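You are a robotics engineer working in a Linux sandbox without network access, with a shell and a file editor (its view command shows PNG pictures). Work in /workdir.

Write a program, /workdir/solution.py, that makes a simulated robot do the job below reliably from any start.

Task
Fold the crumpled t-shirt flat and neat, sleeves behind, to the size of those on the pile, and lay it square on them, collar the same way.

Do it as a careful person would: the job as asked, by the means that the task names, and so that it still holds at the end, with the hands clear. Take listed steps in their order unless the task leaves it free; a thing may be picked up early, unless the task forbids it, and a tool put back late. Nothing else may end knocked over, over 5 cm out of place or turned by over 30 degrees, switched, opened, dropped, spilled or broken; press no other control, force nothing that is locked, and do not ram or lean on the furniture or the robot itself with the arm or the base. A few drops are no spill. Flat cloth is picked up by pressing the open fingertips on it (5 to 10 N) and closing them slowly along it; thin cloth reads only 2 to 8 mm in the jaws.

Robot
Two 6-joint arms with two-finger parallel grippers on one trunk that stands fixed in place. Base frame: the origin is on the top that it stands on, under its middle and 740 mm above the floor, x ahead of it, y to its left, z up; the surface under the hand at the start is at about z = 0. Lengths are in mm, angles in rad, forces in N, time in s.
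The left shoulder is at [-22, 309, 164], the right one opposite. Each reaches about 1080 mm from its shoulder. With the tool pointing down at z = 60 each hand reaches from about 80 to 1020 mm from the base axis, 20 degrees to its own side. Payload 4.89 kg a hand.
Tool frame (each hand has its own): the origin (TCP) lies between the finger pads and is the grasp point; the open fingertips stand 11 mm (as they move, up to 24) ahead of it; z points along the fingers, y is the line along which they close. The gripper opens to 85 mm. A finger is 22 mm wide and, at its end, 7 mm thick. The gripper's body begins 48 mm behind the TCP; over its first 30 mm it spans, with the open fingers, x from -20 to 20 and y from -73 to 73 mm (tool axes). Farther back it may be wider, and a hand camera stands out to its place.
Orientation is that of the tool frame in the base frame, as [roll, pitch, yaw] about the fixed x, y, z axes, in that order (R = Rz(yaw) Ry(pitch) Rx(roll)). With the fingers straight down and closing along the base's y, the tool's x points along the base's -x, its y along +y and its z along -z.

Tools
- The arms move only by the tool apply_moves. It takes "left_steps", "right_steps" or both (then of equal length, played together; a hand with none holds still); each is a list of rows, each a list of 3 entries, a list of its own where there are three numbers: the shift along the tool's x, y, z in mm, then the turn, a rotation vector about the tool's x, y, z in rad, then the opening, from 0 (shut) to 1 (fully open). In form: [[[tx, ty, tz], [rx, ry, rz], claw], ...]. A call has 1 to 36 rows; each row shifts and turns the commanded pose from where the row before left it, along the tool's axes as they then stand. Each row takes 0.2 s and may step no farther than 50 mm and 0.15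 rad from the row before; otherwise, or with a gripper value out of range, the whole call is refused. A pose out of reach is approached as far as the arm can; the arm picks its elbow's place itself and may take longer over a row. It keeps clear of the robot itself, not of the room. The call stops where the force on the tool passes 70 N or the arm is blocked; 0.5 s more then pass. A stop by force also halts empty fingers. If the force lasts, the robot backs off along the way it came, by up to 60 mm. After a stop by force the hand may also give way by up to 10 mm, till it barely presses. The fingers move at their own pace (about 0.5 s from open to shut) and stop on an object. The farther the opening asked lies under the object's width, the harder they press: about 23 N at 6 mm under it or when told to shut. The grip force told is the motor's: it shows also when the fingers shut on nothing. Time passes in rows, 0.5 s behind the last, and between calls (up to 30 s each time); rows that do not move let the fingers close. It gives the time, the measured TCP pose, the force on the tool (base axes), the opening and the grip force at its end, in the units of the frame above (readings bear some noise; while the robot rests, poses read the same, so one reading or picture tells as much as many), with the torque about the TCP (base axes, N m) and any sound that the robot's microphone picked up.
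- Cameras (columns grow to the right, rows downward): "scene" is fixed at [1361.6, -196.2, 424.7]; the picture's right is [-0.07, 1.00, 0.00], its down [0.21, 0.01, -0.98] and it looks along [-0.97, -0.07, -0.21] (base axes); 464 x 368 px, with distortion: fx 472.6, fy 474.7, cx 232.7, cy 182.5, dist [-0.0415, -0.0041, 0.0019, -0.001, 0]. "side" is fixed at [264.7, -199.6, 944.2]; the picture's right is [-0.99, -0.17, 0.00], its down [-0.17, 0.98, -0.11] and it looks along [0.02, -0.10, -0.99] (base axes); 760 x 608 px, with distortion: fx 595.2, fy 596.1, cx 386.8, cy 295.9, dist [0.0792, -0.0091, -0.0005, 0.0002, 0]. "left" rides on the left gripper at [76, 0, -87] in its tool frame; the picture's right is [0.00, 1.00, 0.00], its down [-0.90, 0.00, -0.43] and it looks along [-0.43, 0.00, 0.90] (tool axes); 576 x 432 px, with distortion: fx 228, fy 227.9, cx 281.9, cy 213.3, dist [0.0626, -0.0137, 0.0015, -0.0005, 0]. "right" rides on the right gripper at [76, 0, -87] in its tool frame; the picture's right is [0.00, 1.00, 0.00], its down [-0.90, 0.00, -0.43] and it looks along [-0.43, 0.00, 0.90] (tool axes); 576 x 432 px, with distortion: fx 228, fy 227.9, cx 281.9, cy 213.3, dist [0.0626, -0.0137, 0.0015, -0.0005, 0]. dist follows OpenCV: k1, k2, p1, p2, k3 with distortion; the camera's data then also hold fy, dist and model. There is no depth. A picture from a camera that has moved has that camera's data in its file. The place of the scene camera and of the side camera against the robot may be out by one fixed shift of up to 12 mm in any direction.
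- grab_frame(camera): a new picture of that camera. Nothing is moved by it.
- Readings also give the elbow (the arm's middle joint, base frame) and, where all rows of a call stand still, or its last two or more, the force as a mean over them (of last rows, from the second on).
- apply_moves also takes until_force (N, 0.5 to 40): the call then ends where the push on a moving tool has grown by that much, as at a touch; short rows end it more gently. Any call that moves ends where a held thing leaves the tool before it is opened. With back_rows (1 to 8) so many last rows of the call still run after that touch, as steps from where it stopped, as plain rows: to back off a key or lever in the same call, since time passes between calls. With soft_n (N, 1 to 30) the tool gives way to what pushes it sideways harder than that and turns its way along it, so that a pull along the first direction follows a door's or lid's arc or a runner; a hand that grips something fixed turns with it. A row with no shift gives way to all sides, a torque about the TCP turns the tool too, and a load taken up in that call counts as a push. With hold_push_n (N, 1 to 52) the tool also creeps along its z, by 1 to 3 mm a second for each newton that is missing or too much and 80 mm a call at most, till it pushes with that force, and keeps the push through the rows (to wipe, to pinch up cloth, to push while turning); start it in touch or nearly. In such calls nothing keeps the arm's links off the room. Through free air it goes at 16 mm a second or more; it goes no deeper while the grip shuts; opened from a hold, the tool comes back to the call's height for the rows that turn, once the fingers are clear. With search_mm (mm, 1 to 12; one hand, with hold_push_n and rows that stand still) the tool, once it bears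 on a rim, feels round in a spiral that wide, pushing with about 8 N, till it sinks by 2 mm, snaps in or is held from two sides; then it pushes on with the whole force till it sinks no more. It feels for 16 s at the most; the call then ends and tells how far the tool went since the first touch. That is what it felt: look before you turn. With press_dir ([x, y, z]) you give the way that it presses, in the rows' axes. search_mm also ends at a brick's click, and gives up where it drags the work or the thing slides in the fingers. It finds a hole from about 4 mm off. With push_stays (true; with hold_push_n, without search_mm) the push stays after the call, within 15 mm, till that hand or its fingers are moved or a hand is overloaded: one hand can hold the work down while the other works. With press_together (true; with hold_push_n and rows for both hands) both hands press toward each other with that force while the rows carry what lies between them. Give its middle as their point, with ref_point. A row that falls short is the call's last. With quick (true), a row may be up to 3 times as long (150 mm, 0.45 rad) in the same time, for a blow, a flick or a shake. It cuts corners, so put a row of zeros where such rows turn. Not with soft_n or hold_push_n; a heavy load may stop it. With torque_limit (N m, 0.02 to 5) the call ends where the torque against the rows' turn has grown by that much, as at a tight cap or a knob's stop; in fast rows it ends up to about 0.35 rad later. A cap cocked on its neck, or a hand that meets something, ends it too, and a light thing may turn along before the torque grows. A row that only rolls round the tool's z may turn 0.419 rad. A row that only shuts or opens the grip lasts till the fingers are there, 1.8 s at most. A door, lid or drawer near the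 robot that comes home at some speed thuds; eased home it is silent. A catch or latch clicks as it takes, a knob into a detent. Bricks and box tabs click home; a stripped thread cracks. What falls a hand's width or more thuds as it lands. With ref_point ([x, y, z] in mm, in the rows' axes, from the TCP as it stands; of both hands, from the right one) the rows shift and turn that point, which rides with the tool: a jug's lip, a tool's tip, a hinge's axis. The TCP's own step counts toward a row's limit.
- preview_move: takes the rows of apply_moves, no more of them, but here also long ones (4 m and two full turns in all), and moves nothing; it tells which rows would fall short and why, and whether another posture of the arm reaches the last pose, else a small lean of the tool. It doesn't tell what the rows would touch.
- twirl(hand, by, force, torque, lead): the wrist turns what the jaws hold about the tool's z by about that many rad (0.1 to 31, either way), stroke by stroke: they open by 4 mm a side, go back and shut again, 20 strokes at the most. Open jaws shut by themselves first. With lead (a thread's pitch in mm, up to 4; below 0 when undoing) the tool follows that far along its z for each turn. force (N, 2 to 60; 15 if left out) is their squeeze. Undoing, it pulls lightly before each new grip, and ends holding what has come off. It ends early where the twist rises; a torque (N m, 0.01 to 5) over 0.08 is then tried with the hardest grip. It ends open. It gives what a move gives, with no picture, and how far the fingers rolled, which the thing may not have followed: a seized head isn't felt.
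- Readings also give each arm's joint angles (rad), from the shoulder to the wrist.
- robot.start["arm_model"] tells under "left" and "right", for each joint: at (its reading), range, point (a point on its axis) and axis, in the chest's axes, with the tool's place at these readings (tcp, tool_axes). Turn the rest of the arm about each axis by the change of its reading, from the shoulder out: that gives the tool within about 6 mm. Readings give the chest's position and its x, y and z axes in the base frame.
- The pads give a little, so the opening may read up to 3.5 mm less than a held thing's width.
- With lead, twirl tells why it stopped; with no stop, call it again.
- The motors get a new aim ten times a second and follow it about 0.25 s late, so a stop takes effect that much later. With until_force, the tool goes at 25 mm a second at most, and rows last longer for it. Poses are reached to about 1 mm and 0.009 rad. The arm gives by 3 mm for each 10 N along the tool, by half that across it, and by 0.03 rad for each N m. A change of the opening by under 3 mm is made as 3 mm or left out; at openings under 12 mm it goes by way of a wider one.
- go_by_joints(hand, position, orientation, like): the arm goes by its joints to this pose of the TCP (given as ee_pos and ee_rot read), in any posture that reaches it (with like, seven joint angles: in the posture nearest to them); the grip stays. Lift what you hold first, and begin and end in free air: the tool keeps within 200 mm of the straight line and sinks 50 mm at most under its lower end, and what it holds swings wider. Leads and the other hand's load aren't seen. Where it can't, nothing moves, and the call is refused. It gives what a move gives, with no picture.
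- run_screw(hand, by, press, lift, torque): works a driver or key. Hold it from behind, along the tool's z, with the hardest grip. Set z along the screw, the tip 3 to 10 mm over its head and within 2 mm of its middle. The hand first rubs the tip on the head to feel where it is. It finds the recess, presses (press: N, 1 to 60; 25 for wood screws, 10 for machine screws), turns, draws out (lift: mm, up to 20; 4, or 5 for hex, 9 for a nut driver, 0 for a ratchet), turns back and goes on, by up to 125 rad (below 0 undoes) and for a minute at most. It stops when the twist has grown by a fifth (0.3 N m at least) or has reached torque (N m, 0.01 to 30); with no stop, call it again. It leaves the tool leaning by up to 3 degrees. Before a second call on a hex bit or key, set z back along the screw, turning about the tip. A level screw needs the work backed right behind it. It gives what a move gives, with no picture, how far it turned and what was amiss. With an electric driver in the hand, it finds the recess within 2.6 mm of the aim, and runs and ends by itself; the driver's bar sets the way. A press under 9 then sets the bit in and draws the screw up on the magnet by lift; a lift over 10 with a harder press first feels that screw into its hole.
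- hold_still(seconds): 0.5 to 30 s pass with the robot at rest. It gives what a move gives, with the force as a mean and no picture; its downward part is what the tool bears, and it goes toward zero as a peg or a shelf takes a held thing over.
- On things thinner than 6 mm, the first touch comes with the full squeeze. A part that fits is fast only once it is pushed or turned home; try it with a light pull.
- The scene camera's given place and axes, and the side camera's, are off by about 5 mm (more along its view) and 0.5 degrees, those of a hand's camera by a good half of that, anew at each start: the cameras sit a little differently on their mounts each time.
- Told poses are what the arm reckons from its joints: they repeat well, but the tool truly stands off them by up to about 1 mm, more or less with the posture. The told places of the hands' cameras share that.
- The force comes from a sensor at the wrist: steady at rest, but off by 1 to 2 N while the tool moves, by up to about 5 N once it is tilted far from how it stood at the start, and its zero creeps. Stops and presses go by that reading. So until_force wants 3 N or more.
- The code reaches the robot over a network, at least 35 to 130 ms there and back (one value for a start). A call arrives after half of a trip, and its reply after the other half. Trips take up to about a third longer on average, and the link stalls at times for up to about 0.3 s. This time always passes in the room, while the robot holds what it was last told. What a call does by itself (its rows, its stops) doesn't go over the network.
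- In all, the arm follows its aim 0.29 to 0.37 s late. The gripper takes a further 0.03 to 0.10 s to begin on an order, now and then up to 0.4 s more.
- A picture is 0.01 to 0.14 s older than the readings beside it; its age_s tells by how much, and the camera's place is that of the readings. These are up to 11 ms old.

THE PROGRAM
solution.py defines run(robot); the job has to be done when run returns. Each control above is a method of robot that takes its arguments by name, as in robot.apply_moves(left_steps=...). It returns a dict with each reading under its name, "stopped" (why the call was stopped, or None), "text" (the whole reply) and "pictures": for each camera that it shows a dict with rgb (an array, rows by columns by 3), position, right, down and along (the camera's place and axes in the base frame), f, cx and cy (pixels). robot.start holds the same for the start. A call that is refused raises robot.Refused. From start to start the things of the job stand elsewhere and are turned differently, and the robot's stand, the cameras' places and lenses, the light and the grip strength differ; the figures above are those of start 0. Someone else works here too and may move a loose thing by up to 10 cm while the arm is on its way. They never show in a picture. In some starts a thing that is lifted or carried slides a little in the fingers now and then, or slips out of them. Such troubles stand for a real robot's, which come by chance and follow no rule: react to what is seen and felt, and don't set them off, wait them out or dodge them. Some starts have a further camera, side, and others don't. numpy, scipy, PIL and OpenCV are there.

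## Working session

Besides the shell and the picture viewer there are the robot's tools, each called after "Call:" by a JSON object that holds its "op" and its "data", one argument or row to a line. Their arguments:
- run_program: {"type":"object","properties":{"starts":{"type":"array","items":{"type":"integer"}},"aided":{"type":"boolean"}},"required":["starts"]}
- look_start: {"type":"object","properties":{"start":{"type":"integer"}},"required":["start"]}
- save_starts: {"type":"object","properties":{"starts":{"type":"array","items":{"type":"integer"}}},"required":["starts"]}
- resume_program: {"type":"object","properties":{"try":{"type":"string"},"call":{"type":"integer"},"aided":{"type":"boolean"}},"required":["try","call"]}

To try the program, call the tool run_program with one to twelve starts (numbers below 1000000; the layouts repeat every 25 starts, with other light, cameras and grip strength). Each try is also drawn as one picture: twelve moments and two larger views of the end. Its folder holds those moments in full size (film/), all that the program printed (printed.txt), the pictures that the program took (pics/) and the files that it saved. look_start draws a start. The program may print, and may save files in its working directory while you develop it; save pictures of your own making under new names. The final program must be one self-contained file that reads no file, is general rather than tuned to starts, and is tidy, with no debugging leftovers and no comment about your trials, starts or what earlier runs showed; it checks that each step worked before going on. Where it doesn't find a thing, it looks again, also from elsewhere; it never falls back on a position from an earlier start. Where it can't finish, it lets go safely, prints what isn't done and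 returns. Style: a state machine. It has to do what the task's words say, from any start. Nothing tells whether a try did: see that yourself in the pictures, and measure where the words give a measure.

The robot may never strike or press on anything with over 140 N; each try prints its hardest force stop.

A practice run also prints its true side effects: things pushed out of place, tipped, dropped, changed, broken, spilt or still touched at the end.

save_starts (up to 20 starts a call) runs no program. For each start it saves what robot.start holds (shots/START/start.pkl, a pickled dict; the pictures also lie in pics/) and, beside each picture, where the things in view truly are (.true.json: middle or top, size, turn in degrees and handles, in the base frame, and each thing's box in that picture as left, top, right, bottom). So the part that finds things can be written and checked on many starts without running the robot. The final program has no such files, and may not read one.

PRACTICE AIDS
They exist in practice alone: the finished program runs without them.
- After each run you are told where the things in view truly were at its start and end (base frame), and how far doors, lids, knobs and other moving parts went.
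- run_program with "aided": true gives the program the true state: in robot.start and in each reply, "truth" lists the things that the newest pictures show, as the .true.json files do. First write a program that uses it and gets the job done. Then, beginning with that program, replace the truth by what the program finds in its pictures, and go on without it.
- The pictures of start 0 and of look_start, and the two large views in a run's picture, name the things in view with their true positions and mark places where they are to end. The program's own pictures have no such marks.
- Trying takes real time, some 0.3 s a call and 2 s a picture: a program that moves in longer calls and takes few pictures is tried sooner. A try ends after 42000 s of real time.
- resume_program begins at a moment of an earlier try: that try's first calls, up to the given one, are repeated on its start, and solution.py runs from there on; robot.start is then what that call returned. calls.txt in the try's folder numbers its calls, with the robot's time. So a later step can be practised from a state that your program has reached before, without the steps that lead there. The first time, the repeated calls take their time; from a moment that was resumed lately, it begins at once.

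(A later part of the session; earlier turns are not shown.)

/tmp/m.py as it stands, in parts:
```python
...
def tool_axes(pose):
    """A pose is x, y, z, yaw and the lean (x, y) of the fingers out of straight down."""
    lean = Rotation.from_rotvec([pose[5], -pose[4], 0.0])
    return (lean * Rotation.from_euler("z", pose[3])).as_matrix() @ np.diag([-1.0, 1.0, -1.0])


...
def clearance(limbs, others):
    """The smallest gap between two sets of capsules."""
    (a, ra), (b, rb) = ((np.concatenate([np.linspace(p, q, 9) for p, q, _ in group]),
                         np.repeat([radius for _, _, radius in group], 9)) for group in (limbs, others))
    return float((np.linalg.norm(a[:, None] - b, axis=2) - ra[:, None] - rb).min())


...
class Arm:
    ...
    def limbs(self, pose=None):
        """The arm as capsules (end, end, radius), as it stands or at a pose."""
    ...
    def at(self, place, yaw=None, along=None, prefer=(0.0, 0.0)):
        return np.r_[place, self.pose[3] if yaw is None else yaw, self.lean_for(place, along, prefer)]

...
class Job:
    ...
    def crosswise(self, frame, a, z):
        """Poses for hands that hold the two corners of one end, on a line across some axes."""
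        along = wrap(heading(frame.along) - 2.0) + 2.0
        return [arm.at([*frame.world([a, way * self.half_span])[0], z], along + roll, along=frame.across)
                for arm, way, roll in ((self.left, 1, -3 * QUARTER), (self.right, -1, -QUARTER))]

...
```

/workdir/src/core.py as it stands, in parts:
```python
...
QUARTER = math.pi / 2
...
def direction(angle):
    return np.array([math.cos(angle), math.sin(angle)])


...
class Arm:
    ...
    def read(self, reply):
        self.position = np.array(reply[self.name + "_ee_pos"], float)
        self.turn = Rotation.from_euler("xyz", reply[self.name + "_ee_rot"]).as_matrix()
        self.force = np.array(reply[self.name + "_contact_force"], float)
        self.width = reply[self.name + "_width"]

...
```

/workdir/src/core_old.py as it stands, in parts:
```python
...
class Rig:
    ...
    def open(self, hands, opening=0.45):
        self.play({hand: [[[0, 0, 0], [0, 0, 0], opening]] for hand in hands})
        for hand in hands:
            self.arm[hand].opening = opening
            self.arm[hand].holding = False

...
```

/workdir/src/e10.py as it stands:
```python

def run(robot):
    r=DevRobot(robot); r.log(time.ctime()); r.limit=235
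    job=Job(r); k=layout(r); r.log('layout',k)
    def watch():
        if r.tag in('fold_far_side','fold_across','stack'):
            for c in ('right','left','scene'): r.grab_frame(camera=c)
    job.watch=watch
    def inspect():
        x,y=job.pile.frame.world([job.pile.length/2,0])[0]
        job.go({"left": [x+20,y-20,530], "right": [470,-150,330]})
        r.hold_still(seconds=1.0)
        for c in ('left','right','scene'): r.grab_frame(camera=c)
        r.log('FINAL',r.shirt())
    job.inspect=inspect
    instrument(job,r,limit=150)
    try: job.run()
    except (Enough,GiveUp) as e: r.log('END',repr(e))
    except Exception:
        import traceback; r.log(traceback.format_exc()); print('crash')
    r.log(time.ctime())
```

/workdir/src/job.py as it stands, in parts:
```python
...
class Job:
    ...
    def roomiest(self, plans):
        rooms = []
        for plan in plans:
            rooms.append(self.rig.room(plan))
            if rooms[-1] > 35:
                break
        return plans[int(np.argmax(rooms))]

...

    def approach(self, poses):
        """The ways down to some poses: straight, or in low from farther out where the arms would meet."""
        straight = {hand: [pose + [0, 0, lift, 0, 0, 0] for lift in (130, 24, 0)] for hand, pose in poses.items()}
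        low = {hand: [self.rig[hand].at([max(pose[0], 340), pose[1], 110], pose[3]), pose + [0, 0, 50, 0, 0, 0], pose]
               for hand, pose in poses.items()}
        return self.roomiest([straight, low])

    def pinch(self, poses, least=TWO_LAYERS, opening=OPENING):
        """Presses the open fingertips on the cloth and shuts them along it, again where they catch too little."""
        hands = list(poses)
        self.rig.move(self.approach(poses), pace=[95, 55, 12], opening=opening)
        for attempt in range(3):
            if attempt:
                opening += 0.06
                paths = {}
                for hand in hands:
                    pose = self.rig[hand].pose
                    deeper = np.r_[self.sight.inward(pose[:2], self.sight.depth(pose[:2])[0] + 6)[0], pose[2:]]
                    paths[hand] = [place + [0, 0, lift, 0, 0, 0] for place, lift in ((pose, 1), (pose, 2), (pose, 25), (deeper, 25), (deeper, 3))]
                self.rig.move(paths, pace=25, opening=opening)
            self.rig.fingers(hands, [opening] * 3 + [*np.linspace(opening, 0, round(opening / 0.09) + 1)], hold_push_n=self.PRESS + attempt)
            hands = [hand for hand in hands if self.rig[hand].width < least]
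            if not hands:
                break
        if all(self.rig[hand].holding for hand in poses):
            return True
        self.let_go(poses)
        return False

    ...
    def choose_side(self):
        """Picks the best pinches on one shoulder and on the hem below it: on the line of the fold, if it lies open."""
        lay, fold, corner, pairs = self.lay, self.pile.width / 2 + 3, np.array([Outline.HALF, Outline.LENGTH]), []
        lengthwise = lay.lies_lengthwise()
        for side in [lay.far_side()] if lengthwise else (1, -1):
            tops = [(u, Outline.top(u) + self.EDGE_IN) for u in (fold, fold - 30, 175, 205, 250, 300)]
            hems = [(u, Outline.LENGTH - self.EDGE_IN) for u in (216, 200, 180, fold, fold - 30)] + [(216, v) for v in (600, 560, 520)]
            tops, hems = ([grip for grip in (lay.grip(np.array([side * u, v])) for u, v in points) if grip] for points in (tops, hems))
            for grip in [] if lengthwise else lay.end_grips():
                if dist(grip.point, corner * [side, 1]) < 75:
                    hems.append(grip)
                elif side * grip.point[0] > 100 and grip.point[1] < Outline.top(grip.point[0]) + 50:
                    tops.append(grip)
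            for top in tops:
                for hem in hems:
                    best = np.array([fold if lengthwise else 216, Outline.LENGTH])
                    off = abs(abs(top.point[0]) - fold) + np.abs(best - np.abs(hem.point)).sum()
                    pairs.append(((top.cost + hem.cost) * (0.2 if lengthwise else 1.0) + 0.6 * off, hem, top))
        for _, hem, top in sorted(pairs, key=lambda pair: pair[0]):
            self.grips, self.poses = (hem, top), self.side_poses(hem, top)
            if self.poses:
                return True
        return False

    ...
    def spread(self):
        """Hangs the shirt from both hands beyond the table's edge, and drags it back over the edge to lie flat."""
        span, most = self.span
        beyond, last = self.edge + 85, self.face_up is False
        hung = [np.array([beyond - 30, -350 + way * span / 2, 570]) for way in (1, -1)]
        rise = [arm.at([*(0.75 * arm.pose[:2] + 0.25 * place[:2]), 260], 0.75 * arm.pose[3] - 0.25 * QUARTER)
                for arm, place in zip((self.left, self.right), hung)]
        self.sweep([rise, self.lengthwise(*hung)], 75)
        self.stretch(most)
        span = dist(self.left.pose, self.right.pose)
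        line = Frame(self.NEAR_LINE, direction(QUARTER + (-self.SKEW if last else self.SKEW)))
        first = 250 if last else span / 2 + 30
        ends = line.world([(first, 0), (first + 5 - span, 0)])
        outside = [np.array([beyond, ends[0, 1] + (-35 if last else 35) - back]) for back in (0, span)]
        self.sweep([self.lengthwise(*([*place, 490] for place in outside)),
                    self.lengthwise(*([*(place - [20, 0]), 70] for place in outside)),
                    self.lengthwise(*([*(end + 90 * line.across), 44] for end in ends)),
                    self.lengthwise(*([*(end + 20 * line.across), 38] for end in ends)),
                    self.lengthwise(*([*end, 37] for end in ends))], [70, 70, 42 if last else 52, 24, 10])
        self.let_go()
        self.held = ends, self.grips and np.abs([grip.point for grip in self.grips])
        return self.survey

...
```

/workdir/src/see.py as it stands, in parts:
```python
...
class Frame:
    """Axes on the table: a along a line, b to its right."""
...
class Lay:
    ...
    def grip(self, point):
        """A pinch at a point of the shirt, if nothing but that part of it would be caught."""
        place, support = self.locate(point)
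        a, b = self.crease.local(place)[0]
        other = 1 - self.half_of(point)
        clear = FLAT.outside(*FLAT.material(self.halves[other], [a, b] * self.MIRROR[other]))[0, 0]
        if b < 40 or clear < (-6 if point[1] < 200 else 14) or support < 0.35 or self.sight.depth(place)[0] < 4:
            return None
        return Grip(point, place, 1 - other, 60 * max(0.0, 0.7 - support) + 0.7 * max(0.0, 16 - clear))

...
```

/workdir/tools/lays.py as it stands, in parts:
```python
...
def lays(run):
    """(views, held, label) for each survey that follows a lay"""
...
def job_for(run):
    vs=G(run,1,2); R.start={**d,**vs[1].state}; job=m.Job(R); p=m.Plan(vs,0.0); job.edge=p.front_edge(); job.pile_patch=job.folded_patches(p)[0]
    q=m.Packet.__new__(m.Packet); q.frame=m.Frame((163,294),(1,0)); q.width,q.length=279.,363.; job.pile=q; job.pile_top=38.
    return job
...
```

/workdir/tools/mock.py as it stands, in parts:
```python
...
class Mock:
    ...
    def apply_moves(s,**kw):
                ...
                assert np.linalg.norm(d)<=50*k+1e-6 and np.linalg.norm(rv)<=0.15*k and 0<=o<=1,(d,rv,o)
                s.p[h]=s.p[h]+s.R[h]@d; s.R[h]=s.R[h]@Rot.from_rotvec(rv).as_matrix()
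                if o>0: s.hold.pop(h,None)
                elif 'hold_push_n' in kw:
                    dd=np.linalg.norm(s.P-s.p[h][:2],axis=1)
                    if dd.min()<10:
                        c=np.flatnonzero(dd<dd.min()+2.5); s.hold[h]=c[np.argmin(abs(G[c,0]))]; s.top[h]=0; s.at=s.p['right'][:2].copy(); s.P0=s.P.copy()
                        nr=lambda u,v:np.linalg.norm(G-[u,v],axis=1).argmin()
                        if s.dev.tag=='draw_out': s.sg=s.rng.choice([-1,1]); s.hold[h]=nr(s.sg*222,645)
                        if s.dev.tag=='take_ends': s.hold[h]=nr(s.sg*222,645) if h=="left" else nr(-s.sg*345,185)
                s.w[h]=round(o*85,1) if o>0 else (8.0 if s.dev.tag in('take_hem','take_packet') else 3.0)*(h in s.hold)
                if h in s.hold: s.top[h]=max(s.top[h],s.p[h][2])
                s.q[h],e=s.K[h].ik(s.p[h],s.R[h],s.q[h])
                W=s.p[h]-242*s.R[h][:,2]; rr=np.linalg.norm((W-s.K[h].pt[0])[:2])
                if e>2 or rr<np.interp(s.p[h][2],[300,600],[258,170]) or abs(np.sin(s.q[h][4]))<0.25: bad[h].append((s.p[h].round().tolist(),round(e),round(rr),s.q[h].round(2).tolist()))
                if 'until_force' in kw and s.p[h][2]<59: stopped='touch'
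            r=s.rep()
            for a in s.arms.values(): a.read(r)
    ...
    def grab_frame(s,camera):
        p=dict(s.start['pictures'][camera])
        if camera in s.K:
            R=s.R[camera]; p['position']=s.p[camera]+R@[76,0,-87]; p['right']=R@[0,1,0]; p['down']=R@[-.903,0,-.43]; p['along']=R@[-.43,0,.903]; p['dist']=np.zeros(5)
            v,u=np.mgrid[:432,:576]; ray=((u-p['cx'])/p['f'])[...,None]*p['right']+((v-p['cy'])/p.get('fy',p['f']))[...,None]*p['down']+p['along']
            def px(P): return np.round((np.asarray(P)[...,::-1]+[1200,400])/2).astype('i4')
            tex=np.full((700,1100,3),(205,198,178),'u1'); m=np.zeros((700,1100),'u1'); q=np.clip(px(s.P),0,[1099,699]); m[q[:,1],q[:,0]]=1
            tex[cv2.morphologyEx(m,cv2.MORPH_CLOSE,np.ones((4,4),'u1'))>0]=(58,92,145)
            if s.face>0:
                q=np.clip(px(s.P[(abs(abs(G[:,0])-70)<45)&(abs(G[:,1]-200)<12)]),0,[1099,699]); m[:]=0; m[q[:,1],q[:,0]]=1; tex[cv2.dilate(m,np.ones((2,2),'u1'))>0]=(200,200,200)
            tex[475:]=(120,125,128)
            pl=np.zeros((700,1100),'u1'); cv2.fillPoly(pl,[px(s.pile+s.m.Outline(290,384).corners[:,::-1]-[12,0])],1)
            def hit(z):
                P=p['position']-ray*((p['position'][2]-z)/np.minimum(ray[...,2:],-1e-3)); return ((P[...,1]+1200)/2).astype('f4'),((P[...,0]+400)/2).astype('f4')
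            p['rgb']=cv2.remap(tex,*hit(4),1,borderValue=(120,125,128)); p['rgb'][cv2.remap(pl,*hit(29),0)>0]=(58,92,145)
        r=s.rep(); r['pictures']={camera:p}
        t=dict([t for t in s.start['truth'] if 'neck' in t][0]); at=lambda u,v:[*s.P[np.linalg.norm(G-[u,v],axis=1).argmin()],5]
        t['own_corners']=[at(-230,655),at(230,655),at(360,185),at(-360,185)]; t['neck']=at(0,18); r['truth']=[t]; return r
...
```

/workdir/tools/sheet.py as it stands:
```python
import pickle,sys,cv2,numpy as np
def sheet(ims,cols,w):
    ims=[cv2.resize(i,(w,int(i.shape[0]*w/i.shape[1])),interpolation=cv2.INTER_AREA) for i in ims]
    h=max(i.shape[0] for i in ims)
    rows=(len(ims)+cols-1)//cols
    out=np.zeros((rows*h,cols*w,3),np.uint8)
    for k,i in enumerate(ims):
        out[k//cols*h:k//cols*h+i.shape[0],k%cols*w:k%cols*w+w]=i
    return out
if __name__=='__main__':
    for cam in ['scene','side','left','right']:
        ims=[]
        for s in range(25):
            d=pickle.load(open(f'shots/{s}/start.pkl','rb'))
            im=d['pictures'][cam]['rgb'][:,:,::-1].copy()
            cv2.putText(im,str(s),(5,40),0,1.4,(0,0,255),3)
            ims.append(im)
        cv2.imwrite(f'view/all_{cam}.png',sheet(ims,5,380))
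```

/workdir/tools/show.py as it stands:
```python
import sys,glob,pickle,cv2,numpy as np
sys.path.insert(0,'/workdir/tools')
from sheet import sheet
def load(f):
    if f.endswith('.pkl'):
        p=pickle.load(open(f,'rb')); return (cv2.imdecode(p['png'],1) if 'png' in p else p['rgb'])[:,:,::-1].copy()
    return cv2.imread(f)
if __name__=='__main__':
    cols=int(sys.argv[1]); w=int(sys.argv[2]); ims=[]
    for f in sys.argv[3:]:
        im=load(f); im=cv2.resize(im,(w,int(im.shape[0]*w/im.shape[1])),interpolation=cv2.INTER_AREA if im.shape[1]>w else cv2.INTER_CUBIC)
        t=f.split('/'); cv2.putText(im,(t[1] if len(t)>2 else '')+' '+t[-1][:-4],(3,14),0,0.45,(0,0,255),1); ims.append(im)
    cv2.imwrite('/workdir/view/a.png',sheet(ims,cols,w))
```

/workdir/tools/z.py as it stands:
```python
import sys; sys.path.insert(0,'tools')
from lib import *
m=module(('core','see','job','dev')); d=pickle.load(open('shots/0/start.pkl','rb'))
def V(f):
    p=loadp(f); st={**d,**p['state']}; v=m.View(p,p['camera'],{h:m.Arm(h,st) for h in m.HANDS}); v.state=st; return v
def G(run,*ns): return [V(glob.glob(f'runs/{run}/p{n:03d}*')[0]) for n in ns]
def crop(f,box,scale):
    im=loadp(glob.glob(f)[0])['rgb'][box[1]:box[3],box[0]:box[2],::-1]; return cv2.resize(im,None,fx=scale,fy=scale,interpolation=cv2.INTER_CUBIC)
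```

View /workdir/view/a.png

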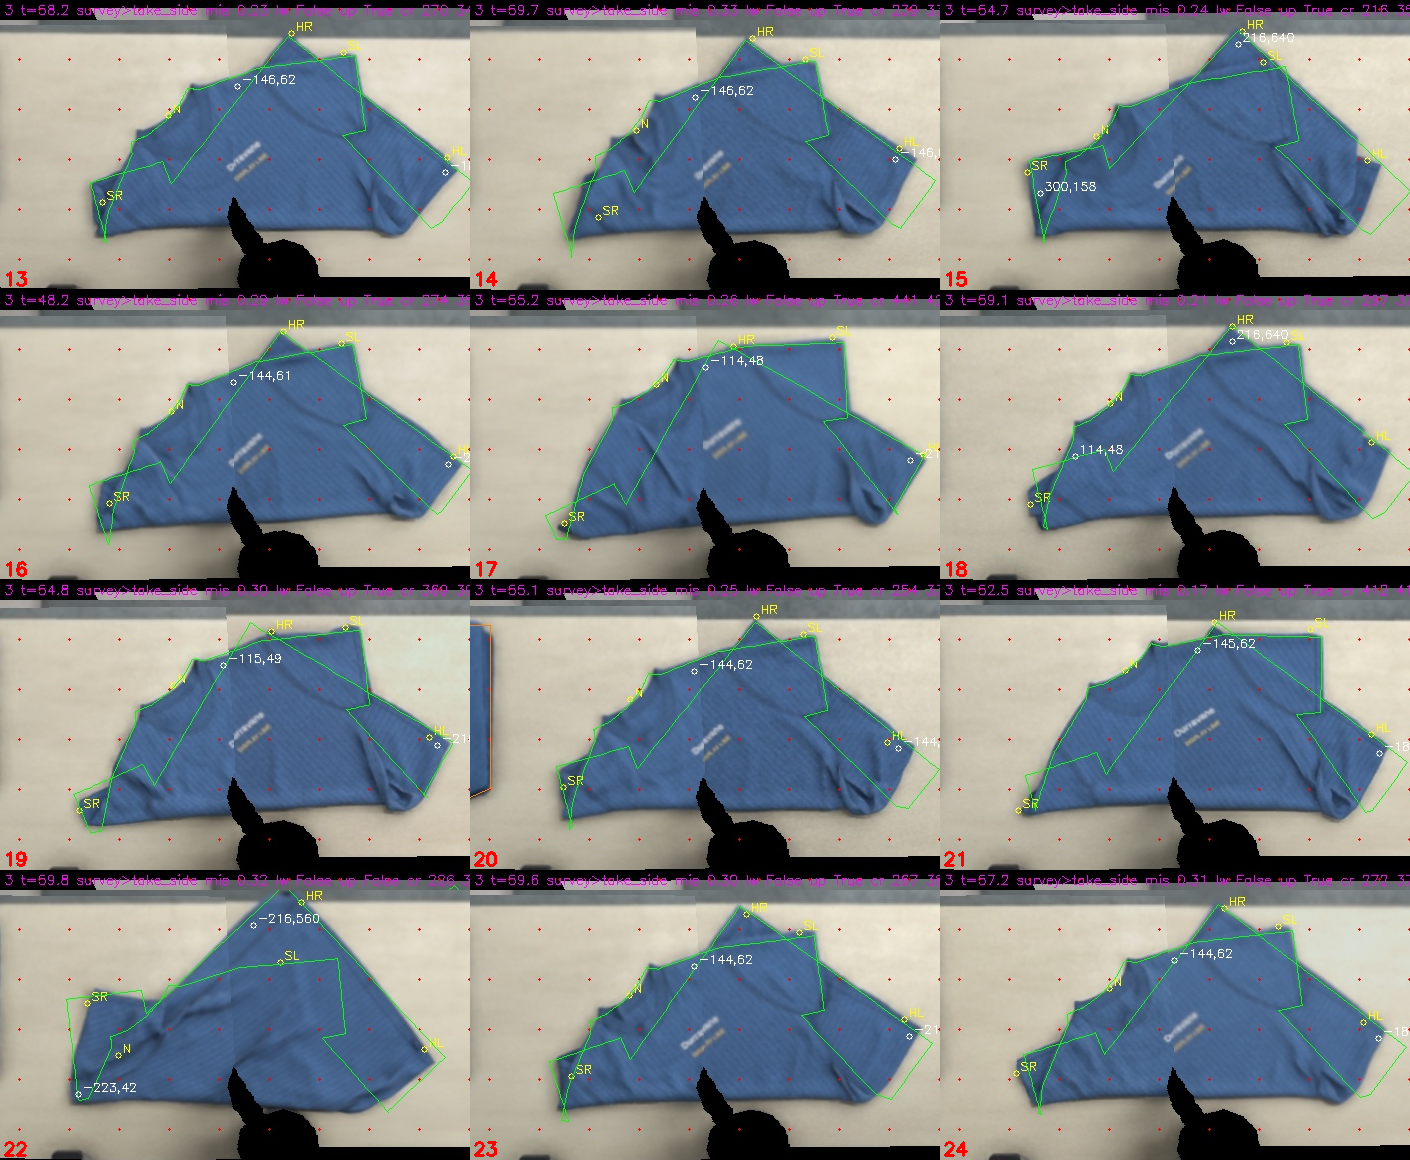

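```bash
cd /workdir; python - <<'EOF'
s=open('tools/mock.py').read()
s=s.replace("s.hold[h]=nr(s.sg*222,645)\n","s.hold[h]=nr(s.sg*222,520)\n").replace('nr(s.sg*222,645) if h=="left" else nr(-s.sg*345,185)','nr(s.sg*222,520) if h=="left" else nr(-s.sg*310,215)')
open('tools/mock.py','w').write(s)
s=open('src/job.py').read()
s=s.replace("""        line = Frame(self.NEAR_LINE, direction(QUARTER + (-self.SKEW if last else self.SKEW)))
        first = 250 if last else span / 2 + 30
""","""        line = Frame(self.NEAR_LINE, direction(QUARTER + (-self.SKEW if last else self.SKEW if self.grips else 0.0)))
        first = 250 if last else 320
""")
s=s.replace("for u in (fold, fold - 30, 175, 205, 250, 300)]","for u in (fold, fold - 22, fold - 40, 175, 205, 250, 300)]")
open('src/job.py','w').write(s)
s=open('src/see.py').read()
s=s.replace("clear < (-6 if point[1] < 200 else 14)","clear < (4 if point[1] < 200 else 14)").replace("0.7 * max(0.0, 16 - clear))","1.2 * max(0.0, 26 - clear))")
open('src/see.py','w').write(s)
EOF
cat src/core.py src/see.py src/job.py src/dev.py src/e10.py > solution.py;  python tools/mock.py 0 1; for n in 0 1; do cut -c1-200 /tmp/mock$n/log.txt | grep -v "^#"; done
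```

```text
  ARMS 126 take_hem (-3, 9, [414.0, -172.0, 252.0], [227.0, -267.0, 252.0])
  BACK 126 take_hem (-284, 'right', [196.0, -173.0, 160.0])
start 0 sim time 188
  ARMS 108 take_hem (-9, 9, [420.0, -178.0, 227.0], [218.0, -241.0, 227.0])
  BACK 108 take_hem (-284, 'right', [196.0, -173.0, 160.0])
  ARMS 116 fold_across (38, 14, [530.0, 170.0, 300.0], [274.0, 170.0, 300.0])
start 1 sim time 170
Tue Dec 29 11:43:25 2026
layout 0
-- find_pile at call 0
   pile [[341. 294.]] 0.0 298 390 top 39.0 edge 552.0
-- survey at call 7
   1 t=10.2 survey>draw_out
-- draw_out at call 10
-- lay_rope at call 13
-- take_ends at call 16
   2 t=37.4 take_ends>spread
-- spread at call 21
-- survey at call 26
   halves [[-2.09, 44.0, 364.0], [-2.09, 43.0, 368.0]] 1.0
   3 t=51.0 survey>take_side mis 0.05 lw False up None
-- take_side at call 29
-- spread at call 31
-- survey at call 35
   halves [[-3.24, 175.0, 351.0], [-3.24, 175.0, 351.0]] 1.0
   4 t=71.2 survey>take_side mis 0.06 lw True up False pr False cr [203. 151.]
-- take_side at call 38
-- spread at call 40
-- survey at call 43
   halves [[-3.14, 144.0, 352.0], [-3.14, 144.0, 352.0]] 1.0
   5 t=89.4 survey>take_side mis 0.05 lw True up True pr True cr [143. 148.]
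-- take_side at call 46
-- spread at call 48
-- survey at call 51
   halves [[-3.14, 147.0, 351.0], [-3.14, 147.0, 351.0]] 1.0
   6 t=108.2 survey>fold_far_side mis 0.07 lw True up False pr False cr [146. 152.]
-- fold_far_side at call 54
-- take_hem at call 61
   7 t=129.2 take_hem>fold_across w 294 l 656 bulge 2 mis 0.9 at [[ 290. -491.]] 83.9
-- fold_across at call 66
   8 t=138.2 fold_across>take_packet
-- take_packet at call 74
   9 t=145.6 take_packet>survey w 274 l 354 bulge 0 mis 0.7 at [[ 403. -127.]] 90.0
   pile [[342. 294.]] 0.0 297 392 top 39.0 edge 552.0
-- survey at call 79
   10 t=147.0 survey>draw_out
-- draw_out at call 82
-- lay_rope at call 85
-- take_ends at call 88
   11 t=174.4 take_ends>spread
-- spread at call 93
-- survey at call 98
   halves [[2.09, -46.0, 366.0], [2.09, -44.0, 365.0]] 0.985
   12 t=188.0 survey>take_side mis 0.04 lw False up None
END Enough()
Tue Dec 29 11:43:47 2026
Tue Dec 29 11:43:47 2026
layout 1
-- find_pile at call 0
   pile [[341. 294.]] 0.0 298 390 top 39.0 edge 552.0
-- survey at call 7
   1 t=10.2 survey>draw_out
-- draw_out at call 10
-- lay_rope at call 13
-- take_ends at call 16
   2 t=37.8 take_ends>spread
-- spread at call 21
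-- survey at call 26
   halves [[2.09, -45.0, 365.0], [2.08, -43.0, 365.0]] 0.985
   3 t=51.4 survey>take_side mis 0.05 lw False up None
-- take_side at call 29
-- spread at call 31
-- survey at call 35
   halves [[-3.24, 174.0, 352.0], [-3.24, 174.0, 352.0]] 1.0
   4 t=71.6 survey>take_side mis 0.06 lw True up True pr True cr [202. 151.]
-- take_side at call 38
-- spread at call 40
-- survey at call 43
   halves [[3.15, 142.0, 351.0], [3.15, 142.0, 351.0]] 1.0
   5 t=90.4 survey>fold_far_side mis 0.06 lw True up False pr False cr [140. 149.]
-- fold_far_side at call 46
-- take_hem at call 53
   6 t=111.2 take_hem>fold_across w 291 l 656 bulge 3 mis 0.8 at [[ 289. -491.]] 84.1
-- fold_across at call 58
   7 t=120.2 fold_across>take_packet
-- take_packet at call 66
   8 t=127.6 take_packet>survey w 274 l 354 bulge 0 mis 0.7 at [[ 403. -127.]] 90.0
   pile [[341. 294.]] -0.0 297 390 top 39.0 edge 552.0
-- survey at call 71
   9 t=129.0 survey>draw_out
-- draw_out at call 74
-- lay_rope at call 77
-- take_ends at call 80
   10 t=156.4 take_ends>spread
-- spread at call 85
-- survey at call 90
   halves [[-2.09, 44.0, 364.0], [-2.09, 43.0, 368.0]] 1.0
   11 t=170.0 survey>take_side mis 0.05 lw False up None
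END Enough()
Tue Dec 29 11:44:07 2026
numpy/_core/fromnumeric.py:3860: RuntimeWarning: Mean of empty slice.
  return _methods._mean(a, axis=axis, dtype=dtype,
numpy/_core/_methods.py:144: RuntimeWarning: invalid value encountered in scalar divide
  ret = ret.dtype.type(ret / rcount)
/workdir/solution.py:363: RuntimeWarning: invalid value encountered in cast
  cv2.fillPoly(inside, [np.round(self.corners - self.LOW).astype(np.int32)], 1)
```

```bash
cd /workdir; sed -i 's/s.m.Outline(290,384).corners\[:,::-1\]-\[12,0\]/s.m.Outline(272,358).corners[:,::-1]+[6,0]/' tools/mock.py; grep -A8 "\-- fold_far_side" /tmp/mock1/log.txt | cut -c1-150;  grep -A10 "\-- take_hem" /tmp/mock1/log.txt | cut -c1-150; cat > /tmp/t.py <<'EOF'
exec(open('tools/lays.py').read())
job=job_for('../../tmp/mock1'); rig=job.rig
def setp(h,pose):
    a=rig[h]; a.pose=np.array(pose,float); a.position=a.pose[:3]; a.turn=m.tool_axes(a.pose); a.width=36
def back(h,p): return min(min(a[0],b[0])-r for a,b,r in rig[h].limbs(p))
for h in m.HANDS: setp(h,rig[h].at(job.LOOKOUT[h],0.0))
for y in (-120,-150,-175,-200,-230):
  for x in (300,320,340):
    job.half_span=122; line=m.Frame((x,y),m.direction(m.QUARTER-0.11))
    out=[]
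    for z in (30,80,160,240):
        P=job.crosswise(line,0,z)
        out.append((z,round(m.clearance(rig['left'].limbs(P[0]),rig['right'].limbs(P[1]))),round(back('right',P[1])),P[1][4:].round(2).tolist()))
    print(y,x,out,P[0][4:].round(2))
EOF
python /tmp/t.py
```

```text
-- fold_far_side at call 46
#47 [    6] t=93.4 fold_far_side n=11  L[531 -208 30] w35.7 F[0.0 0.0 0.0] R[534 -702 30] w35.7 F[0.0 0.0 0.0] 
#48 [    6] t=97.0 fold_far_side n=9 push L[531 -208 30] w3.0 F[0.0 -2.9 -0.0] R[534 -702 30] w3.0 F[-0.0 2.9 0.0] 
#49 [    6] t=99.8 fold_far_side n=10  L[432 -190 38] w3.0 F[-1.1 -4.9 -0.0] R[320 -686 38] w3.0 F[1.1 4.9 0.0] 
#50 pic 14 right fold_far_side ([[385, -178, 5], [261, -168, 5], [333, -648, 5], [210, -631, 5], [255, -805, 5]], 0.3)
#51 pic 15 left fold_far_side ([[385, -178, 5], [261, -168, 5], [333, -648, 5], [210, -631, 5], [255, -805, 5]], 0.3)
#52 pic 16 scene fold_far_side ([[385, -178, 5], [261, -168, 5], [333, -648, 5], [210, -631, 5], [255, -805, 5]], 0.3)
#53 [    7] t=100.8 fold_far_side n=1  L[432 -190 38] w35.7 F[0.0 0.0 0.0] R[320 -686 38] w35.7 F[0.0 0.0 0.0] 
-- take_hem at call 53
-- take_hem at call 53
#54 [    7] t=103.6 take_hem n=10  L[300 -80 560] w35.7 F[0.0 0.0 0.0] R[330 -580 560] w35.7 F[0.0 0.0 0.0] 
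#55 pic 17 left take_hem ([[385, -178, 5], [261, -168, 5], [333, -648, 5], [210, -631, 5], [255, -805, 5]], 0.3)
#56 pic 18 right take_hem ([[385, -178, 5], [261, -168, 5], [333, -648, 5], [210, -631, 5], [255, -805, 5]], 0.3)
#57 [    7] t=107.6 take_hem n=16  L[444 -197 30] w35.7 F[0.0 0.0 0.0] R[196 -173 30] w35.7 F[0.0 0.0 0.0] 
#58 [    7] t=111.2 take_hem n=9 push L[444 -197 30] w8.0 F[-3.5 0.3 -0.0] R[196 -173 30] w8.0 F[3.5 -0.3 0.0] 
   6 t=111.2 take_hem>fold_across w 291 l 656 bulge 3 mis 0.8 at [[ 289. -491.]] 84.1
-- fold_across at call 58
#59 [    7] t=115.8 fold_across n=19  L[530 40 310] w3.0 F[0.0 0.0 0.0] R[274 40 310] w3.0 F[0.0 0.0 0.0] 
#60 pic 19 left fold_across ([[353, 140, 5], [451, 140, 5], [322, -124, 5], [482, -124, 5], [402, -292, 5]], 0.3)
#61 pic 20 right fold_across ([[353, 140, 5], [451, 140, 5], [322, -124, 5], [482, -124, 5], [402, -292, 5]], 0.3)
-120 300 [(30, 65, -142, [0.0, 0.0]), (80, 65, -186, [0.0, 0.0]), (160, 55, -227, [-0.04, 0.0]), (240, 9, -227, [-0.24, 0.0])] [0. 0.]
-120 320 [(30, 62, -131, [0.0, 0.0]), (80, 62, -176, [0.0, 0.0]), (160, 62, -222, [0.0, 0.0]), (240, 25, -227, [-0.16, 0.0])] [0. 0.]
-120 340 [(30, 60, -119, [0.0, 0.0]), (80, 60, -165, [0.0, 0.0]), (160, 60, -213, [0.0, 0.0]), (240, 42, -227, [-0.08, 0.0])] [0. 0.]
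-150 300 [(30, 68, -160, [0.0, 0.0]), (80, 68, -211, [0.0, 0.0]), (160, 2, -222, [-0.32, 0.04]), (240, -21, -221, [-0.44, 0.04])] [0. 0.]
-150 320 [(30, 66, -148, [0.0, 0.0]), (80, 66, -200, [0.0, 0.0]), (160, 19, -222, [-0.2, 0.0]), (240, -8, -222, [-0.36, 0.04])] [0. 0.]
-150 340 [(30, 63, -134, [0.0, 0.0]), (80, 63, -187, [0.0, 0.0]), (160, 45, -227, [-0.08, 0.0]), (240, 5, -222, [-0.28, 0.04])] [0. 0.]
-175 300 [(30, 71, -181, [0.0, 0.0]), (80, 67, -228, [0.0, -0.04]), (160, -11, -223, [-0.4, 0.04]), (240, -25, -226, [-0.48, 0.04])] [0. 0.]
-175 320 [(30, 68, -166, [0.0, 0.0]), (80, 68, -223, [0.0, 0.0]), (160, 2, -224, [-0.32, 0.04]), (240, -13, -227, [-0.4, 0.04])] [0. 0.]
-175 340 [(30, 66, -150, [0.0, 0.0]), (80, 66, -208, [0.0, 0.0]), (160, 19, -226, [-0.2, 0.0]), (240, -8, -219, [-0.36, 0.04])] [0. 0.]
-200 300 [(30, 36, -185, [-0.16, 0.0]), (80, 15, -222, [-0.28, 0.04]), (160, -23, -218, [-0.48, 0.04]), (240, -29, -223, [-0.56, 0.08])] [0. 0.]
-200 320 [(30, 53, -179, [-0.08, 0.0]), (80, 34, -222, [-0.16, 0.0]), (160, -11, -219, [-0.4, 0.04]), (240, -25, -220, [-0.48, 0.04])] [0. 0.]
-200 340 [(30, 69, -169, [0.0, 0.0]), (80, 60, -225, [-0.04, 0.0]), (160, 2, -220, [-0.32, 0.04]), (240, -13, -221, [-0.4, 0.04])] [0. 0.]
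-230 300 [(30, 2, -165, [-0.36, 0.04]), (80, 2, -222, [-0.36, 0.04]), (160, -28, -220, [-0.52, 0.04]), (240, -33, -222, [-0.6, 0.08])] [0. 0.]
-230 320 [(30, 16, -164, [-0.28, 0.04]), (80, 16, -221, [-0.28, 0.04]), (160, -16, -222, [-0.44, 0.04]), (240, -29, -221, [-0.52, 0.04])] [0. 0.]
-230 340 [(30, 35, -165, [-0.16, 0.0]), (80, 35, -225, [-0.16, 0.0]), (160, -2, -223, [-0.36, 0.04]), (240, -18, -222, [-0.44, 0.04])] [0. 0.]
```

```bash
cd /workdir; python - <<'EOF'
s=open('src/job.py').read()
a=s.index("    def approach("); b=s.index("    def pinch(")
s=s[:a]+'''    def approach(self, poses):
        """The ways down to some poses: straight, or in low from farther out where the arms would meet."""
        def ways(entry, lift):
            return {hand: [self.rig[hand].at(entry(pose), pose[3], prefer=pose[4:]), pose + [0, 0, lift, 0, 0, 0], pose]
                    for hand, pose in poses.items()}
        return self.roomiest([ways(lambda pose: pose[:3] + [0, 0, 130], 24), ways(lambda pose: [max(pose[0], 340), pose[1], 110], 50),
                              ways(lambda pose: pose[:3] + [90, 60, 100], 40)])

'''+s[b:]
s=s.replace("first = 250 if last else 320","first = 290 if last else 320")
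open('src/job.py','w').write(s)
EOF
cat src/core.py src/see.py src/job.py src/dev.py src/e10.py > solution.py;  python tools/mock.py 1; for n in 1; do cut -c1-200 /tmp/mock$n/log.txt | tail -n +30; done
```

```text
  ARMS 117 fold_across (22, 14, [522.0, 170.0, 300.0], [282.0, 170.0, 300.0])
crash
start 1 sim time 129
#21 [    2] t=38.0 take_ends n=9 push L[380 -28 30] w3.0 F[0.0 -0.0 -0.0] R[394 -570 30] w3.0 F[-0.0 0.0 0.0] 
   2 t=38.0 take_ends>spread
-- spread at call 21
#22 [    2] t=40.6 spread n=9  L[607 -74 570] w3.0 F[-0.0 -0.0 -0.0] R[607 -626 570] w3.0 F[0.0 0.0 0.0] 
#23 [    2] t=41.6 spread n=1  L[607 -50 570] w3.0 F[-0.0 -1.3 -0.0] R[607 -650 570] w3.0 F[0.0 1.3 0.0] 
#24 [    2] t=42.6 spread n=1  L[607 -26 570] w3.0 F[-0.0 -8.5 -0.0] R[607 -674 570] w3.0 F[0.0 8.5 0.0] 
#25 [    2] t=47.8 spread n=22  L[172 -100 37] w3.0 F[-0.0 -7.8 -0.0] R[172 -743 37] w3.0 F[0.0 7.8 0.0] 
#26 [    2] t=48.8 spread n=1  L[172 -100 37] w35.7 F[0.0 0.0 0.0] R[172 -743 37] w35.7 F[0.0 0.0 0.0] 
-- survey at call 26
#27 [    2] t=51.6 survey n=10  L[300 -80 560] w35.7 F[0.0 0.0 0.0] R[330 -580 560] w35.7 F[0.0 0.0 0.0] 
#28 pic 8 left survey ([[259, -41, 5], [488, -442, 5], [147, -786, 5], [504, -161, 5], [471, -557, 5]], 0.3)
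#29 pic 9 right survey ([[259, -41, 5], [488, -442, 5], [147, -786, 5], [504, -161, 5], [471, -557, 5]], 0.3)
   halves [[2.09, -44.0, 366.0], [2.08, -43.0, 365.0]] 0.985
   3 t=51.6 survey>take_side mis 0.05 lw False up None
-- take_side at call 29
#30 [    3] t=55.2 take_side n=14  L[256 -64 30] w35.7 F[0.0 0.0 0.0] R[504 -410 30] w35.7 F[0.0 0.0 0.0] 
#31 [    3] t=58.8 take_side n=9 push L[256 -64 30] w3.0 F[0.0 -0.0 -0.0] R[504 -410 30] w3.0 F[-0.0 0.0 0.0] 
-- spread at call 31
#32 [    3] t=61.6 spread n=10  L[607 -61 570] w3.0 F[-0.0 -2.7 -0.0] R[607 -639 570] w3.0 F[0.0 2.7 0.0] 
#33 [    3] t=62.6 spread n=1  L[607 -48 570] w3.0 F[-0.0 -6.6 -0.0] R[607 -652 570] w3.0 F[0.0 6.6 0.0] 
#34 [    3] t=68.0 spread n=23  L[137 -102 37] w3.0 F[0.6 -5.8 -0.0] R[203 -698 37] w3.0 F[-0.6 5.8 0.0] 
#35 [    3] t=69.0 spread n=1  L[137 -102 37] w35.7 F[0.0 0.0 0.0] R[203 -698 37] w35.7 F[0.0 0.0 0.0] 
-- survey at call 35
#36 [    4] t=71.8 survey n=10  L[300 -80 560] w35.7 F[0.0 0.0 0.0] R[330 -580 560] w35.7 F[0.0 0.0 0.0] 
#37 pic 10 left survey ([[129, -95, 5], [553, -103, 5], [678, -573, 5], [361, -521, 5], [316, -737, 5]], 0.3)
#38 pic 11 right survey ([[129, -95, 5], [553, -103, 5], [678, -573, 5], [361, -521, 5], [316, -737, 5]], 0.3)
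   halves [[3.02, 170.0, 349.0], [3.02, 170.0, 349.0]] 1.0
   4 t=71.8 survey>take_side mis 0.06 lw True up True pr True cr [206. 140.]
-- take_side at call 38
#39 [    5] t=74.6 take_side n=10  L[463 -116 30] w35.7 F[0.0 0.0 0.0] R[460 -691 30] w35.7 F[0.0 0.0 0.0] 
#40 [    5] t=78.2 take_side n=9 push L[463 -116 30] w3.0 F[-0.0 -3.2 -0.0] R[460 -691 30] w3.0 F[0.0 3.2 0.0] 
-- spread at call 40
#41 [    5] t=80.8 spread n=9  L[607 -57 570] w3.0 F[0.0 -5.0 -0.0] R[607 -643 570] w3.0 F[-0.0 5.0 0.0] 
#42 [    5] t=86.6 spread n=25  L[204 -132 37] w3.0 F[-0.5 -4.2 -0.0] R[140 -710 37] w3.0 F[0.5 4.2 0.0] 
#43 [    5] t=87.6 spread n=1  L[204 -132 37] w35.7 F[0.0 0.0 0.0] R[140 -710 37] w35.7 F[0.0 0.0 0.0] 
-- survey at call 43
#44 [    5] t=90.4 survey n=10  L[300 -80 560] w35.7 F[0.0 0.0 0.0] R[330 -580 560] w35.7 F[0.0 0.0 0.0] 
#45 pic 12 left survey ([[546, -157, 5], [272, -129, 5], [346, -609, 5], [625, -636, 5], [250, -765, 5]], 0.3)
#46 pic 13 right survey ([[546, -157, 5], [272, -129, 5], [346, -609, 5], [625, -636, 5], [250, -765, 5]], 0.3)
   halves [[-3.14, 135.0, 350.0], [-3.14, 135.0, 350.0]] 1.0
   5 t=90.4 survey>fold_far_side mis 0.06 lw True up False pr False cr [134. 140.]
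-- fold_far_side at call 46
#47 [    6] t=93.4 fold_far_side n=11  L[532 -170 30] w35.7 F[0.0 0.0 0.0] R[531 -664 30] w35.7 F[0.0 0.0 0.0] 
#48 [    6] t=97.0 fold_far_side n=9 push L[532 -170 30] w3.0 F[-0.0 -2.8 -0.0] R[531 -664 30] w3.0 F[0.0 2.8 0.0] 
#49 [    6] t=100.6 fold_far_side n=14  L[399 -149 38] w3.0 F[-1.0 -4.8 -0.0] R[292 -644 38] w3.0 F[1.0 4.8 0.0] 
#50 pic 14 right fold_far_side ([[361, -137, 5], [272, -129, 5], [346, -609, 5], [184, -589, 5], [250, -765, 5]], 0.3)
#51 pic 15 left fold_far_side ([[361, -137, 5], [272, -129, 5], [346, -609, 5], [184, -589, 5], [250, -765, 5]], 0.3)
#52 pic 16 scene fold_far_side ([[361, -137, 5], [272, -129, 5], [346, -609, 5], [184, -589, 5], [250, -765, 5]], 0.3)
#53 [    6] t=101.6 fold_far_side n=1  L[399 -149 38] w35.7 F[0.0 0.0 0.0] R[292 -644 38] w35.7 F[0.0 0.0 0.0] 
-- take_hem at call 53
#54 [    7] t=104.4 take_hem n=10  L[300 -80 560] w35.7 F[0.0 0.0 0.0] R[330 -580 560] w35.7 F[0.0 0.0 0.0] 
#55 pic 17 left take_hem ([[361, -137, 5], [272, -129, 5], [346, -609, 5], [184, -589, 5], [250, -765, 5]], 0.3)
#56 pic 18 right take_hem ([[361, -137, 5], [272, -129, 5], [346, -609, 5], [184, -589, 5], [250, -765, 5]], 0.3)
#57 [    7] t=109.2 take_hem n=20  L[432 -158 30] w35.7 F[0.0 0.0 0.0] R[200 -133 30] w35.7 F[0.0 0.0 0.0] 
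#58 [    7] t=112.8 take_hem n=9 push L[432 -158 30] w8.0 F[-3.8 0.4 -0.0] R[200 -133 30] w8.0 F[3.8 -0.4 0.0] 
   6 t=112.8 take_hem>fold_across w 273 l 656 bulge 3 mis 1.0 at [[ 284. -451.]] 83.9
-- fold_across at call 58
#59 [    7] t=117.4 fold_across n=19  L[522 40 310] w3.0 F[0.0 0.0 0.0] R[282 40 310] w3.0 F[0.0 0.0 0.0] 
#60 pic 19 left fold_across ([[353, 140, 5], [451, 140, 5], [322, -124, 5], [482, -124, 5], [402, -292, 5]], 0.3)
#61 pic 20 right fold_across ([[353, 140, 5], [451, 140, 5], [322, -124, 5], [482, -124, 5], [402, -292, 5]], 0.3)
#62 [   17] t=120.8 fold_across n=13  L[524 -206 42] w3.0 F[0.0 0.0 0.0] R[285 -207 42] w3.0 F[0.0 0.0 0.0] 
#63 pic 21 right fold_across ([[353, -235, 5], [451, -235, 5], [322, -124, 5], [482, -124, 5], [402, -292, 5]], 0.3)
#64 pic 22 left fold_across ([[353, -235, 5], [451, -235, 5], [322, -124, 5], [482, -124, 5], [402, -292, 5]], 0.3)
#65 pic 23 scene fold_across ([[353, -235, 5], [451, -235, 5], [322, -124, 5], [482, -124, 5], [402, -292, 5]], 0.3)
#66 [   17] t=121.8 fold_across n=1  L[524 -206 42] w35.7 F[0.0 0.0 0.0] R[285 -207 42] w35.7 F[0.0 0.0 0.0] 
   7 t=121.8 fold_across>take_packet
-- take_packet at call 66
#67 [   17] t=125.6 take_packet n=15  L[404 -120 450] w35.7 F[0.0 0.0 0.0] R[430 -600 330] w35.7 F[0.0 0.0 0.0] 
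#68 [   17] t=127.4 take_packet n=5  L[370 289 530] w35.7 F[0.0 0.0 0.0] R[430 -600 330] w35.7 F[0.0 0.0 0.0] 
#69 pic 24 left take_packet ([[353, -235, 5], [451, -235, 5], [322, -124, 5], [482, -124, 5], [402, -292, 5]], 0.3)
#70 [   17] t=129.2 take_packet n=5  L[424 -120 530] w35.7 F[0.0 0.0 0.0] R[430 -600 330] w35.7 F[0.0 0.0 0.0] 
#71 pic 25 left take_packet ([[353, -235, 5], [451, -235, 5], [322, -124, 5], [482, -124, 5], [402, -292, 5]], 0.3)
   8 t=129.2 take_packet>None w 273 l 656 bulge 3 mis 1.0 at [[ 284. -451.]] 83.9
   pile [[347. 294.]] -0.0 277 363 top 39.0 edge 552.0
Traceback (most recent call last):
  File "/workdir/solution.py", line 1182, in run
    try: job.run()
         ~~~~~~~^^
  File "/workdir/solution.py", line 648, in run
    state = state()
  File "/workdir/solution.py", line 1130, in g
    try: nxt=f()
             ~^^
  File "/workdir/solution.py", line 1020, in take_packet
    self.packet = packet = Packet(self.sight, self.line.along)
                           ~~~~~~^^^^^^^^^^^^^^^^^^^^^^^^^^^^^
  File "/workdir/solution.py", line 579, in __init__
    self.misfit, self.frame, self.width, self.length = min((self.fit(sight, middle, way) for way in ways), key=lambda f: f[0])
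                                                       ~~~^^^^^^^^^^^^^^^^^^^^^^^^^^^^^^^^^^^^^^^^^^^^^^^^^^^^^^^^^^^^^^^^^^^^
  File "/workdir/solution.py", line 579, in <genexpr>
    self.misfit, self.frame, self.width, self.length = min((self.fit(sight, middle, way) for way in ways), key=lambda f: f[0])
                                                            ~~~~~~~~^^^^^^^^^^^^^^^^^^^^
  File "/workdir/solution.py", line 600, in fit
    lines = [np.polyfit(a[on], b[on], 1) for on in
             ~~~~~~~~~~^^^^^^^^^^^^^^^^^
TypeError: expected non-empty vector for x

Tue Dec 29 11:45:13 2026
numpy/_core/fromnumeric.py:3860: RuntimeWarning: Mean of empty slice.
  return _methods._mean(a, axis=axis, dtype=dtype,
numpy/_core/_methods.py:144: RuntimeWarning: invalid value encountered in scalar divide
  ret = ret.dtype.type(ret / rcount)
/workdir/solution.py:363: RuntimeWarning: invalid value encountered in cast
  cv2.fillPoly(inside, [np.round(self.corners - self.LOW).astype(np.int32)], 1)
```

```bash
cd /workdir; python tools/show.py 2 690 /tmp/mock1/v0[5-8].jpg /tmp/mock1/p019* /tmp/mock1/p025*
```

```text
(no output)
```

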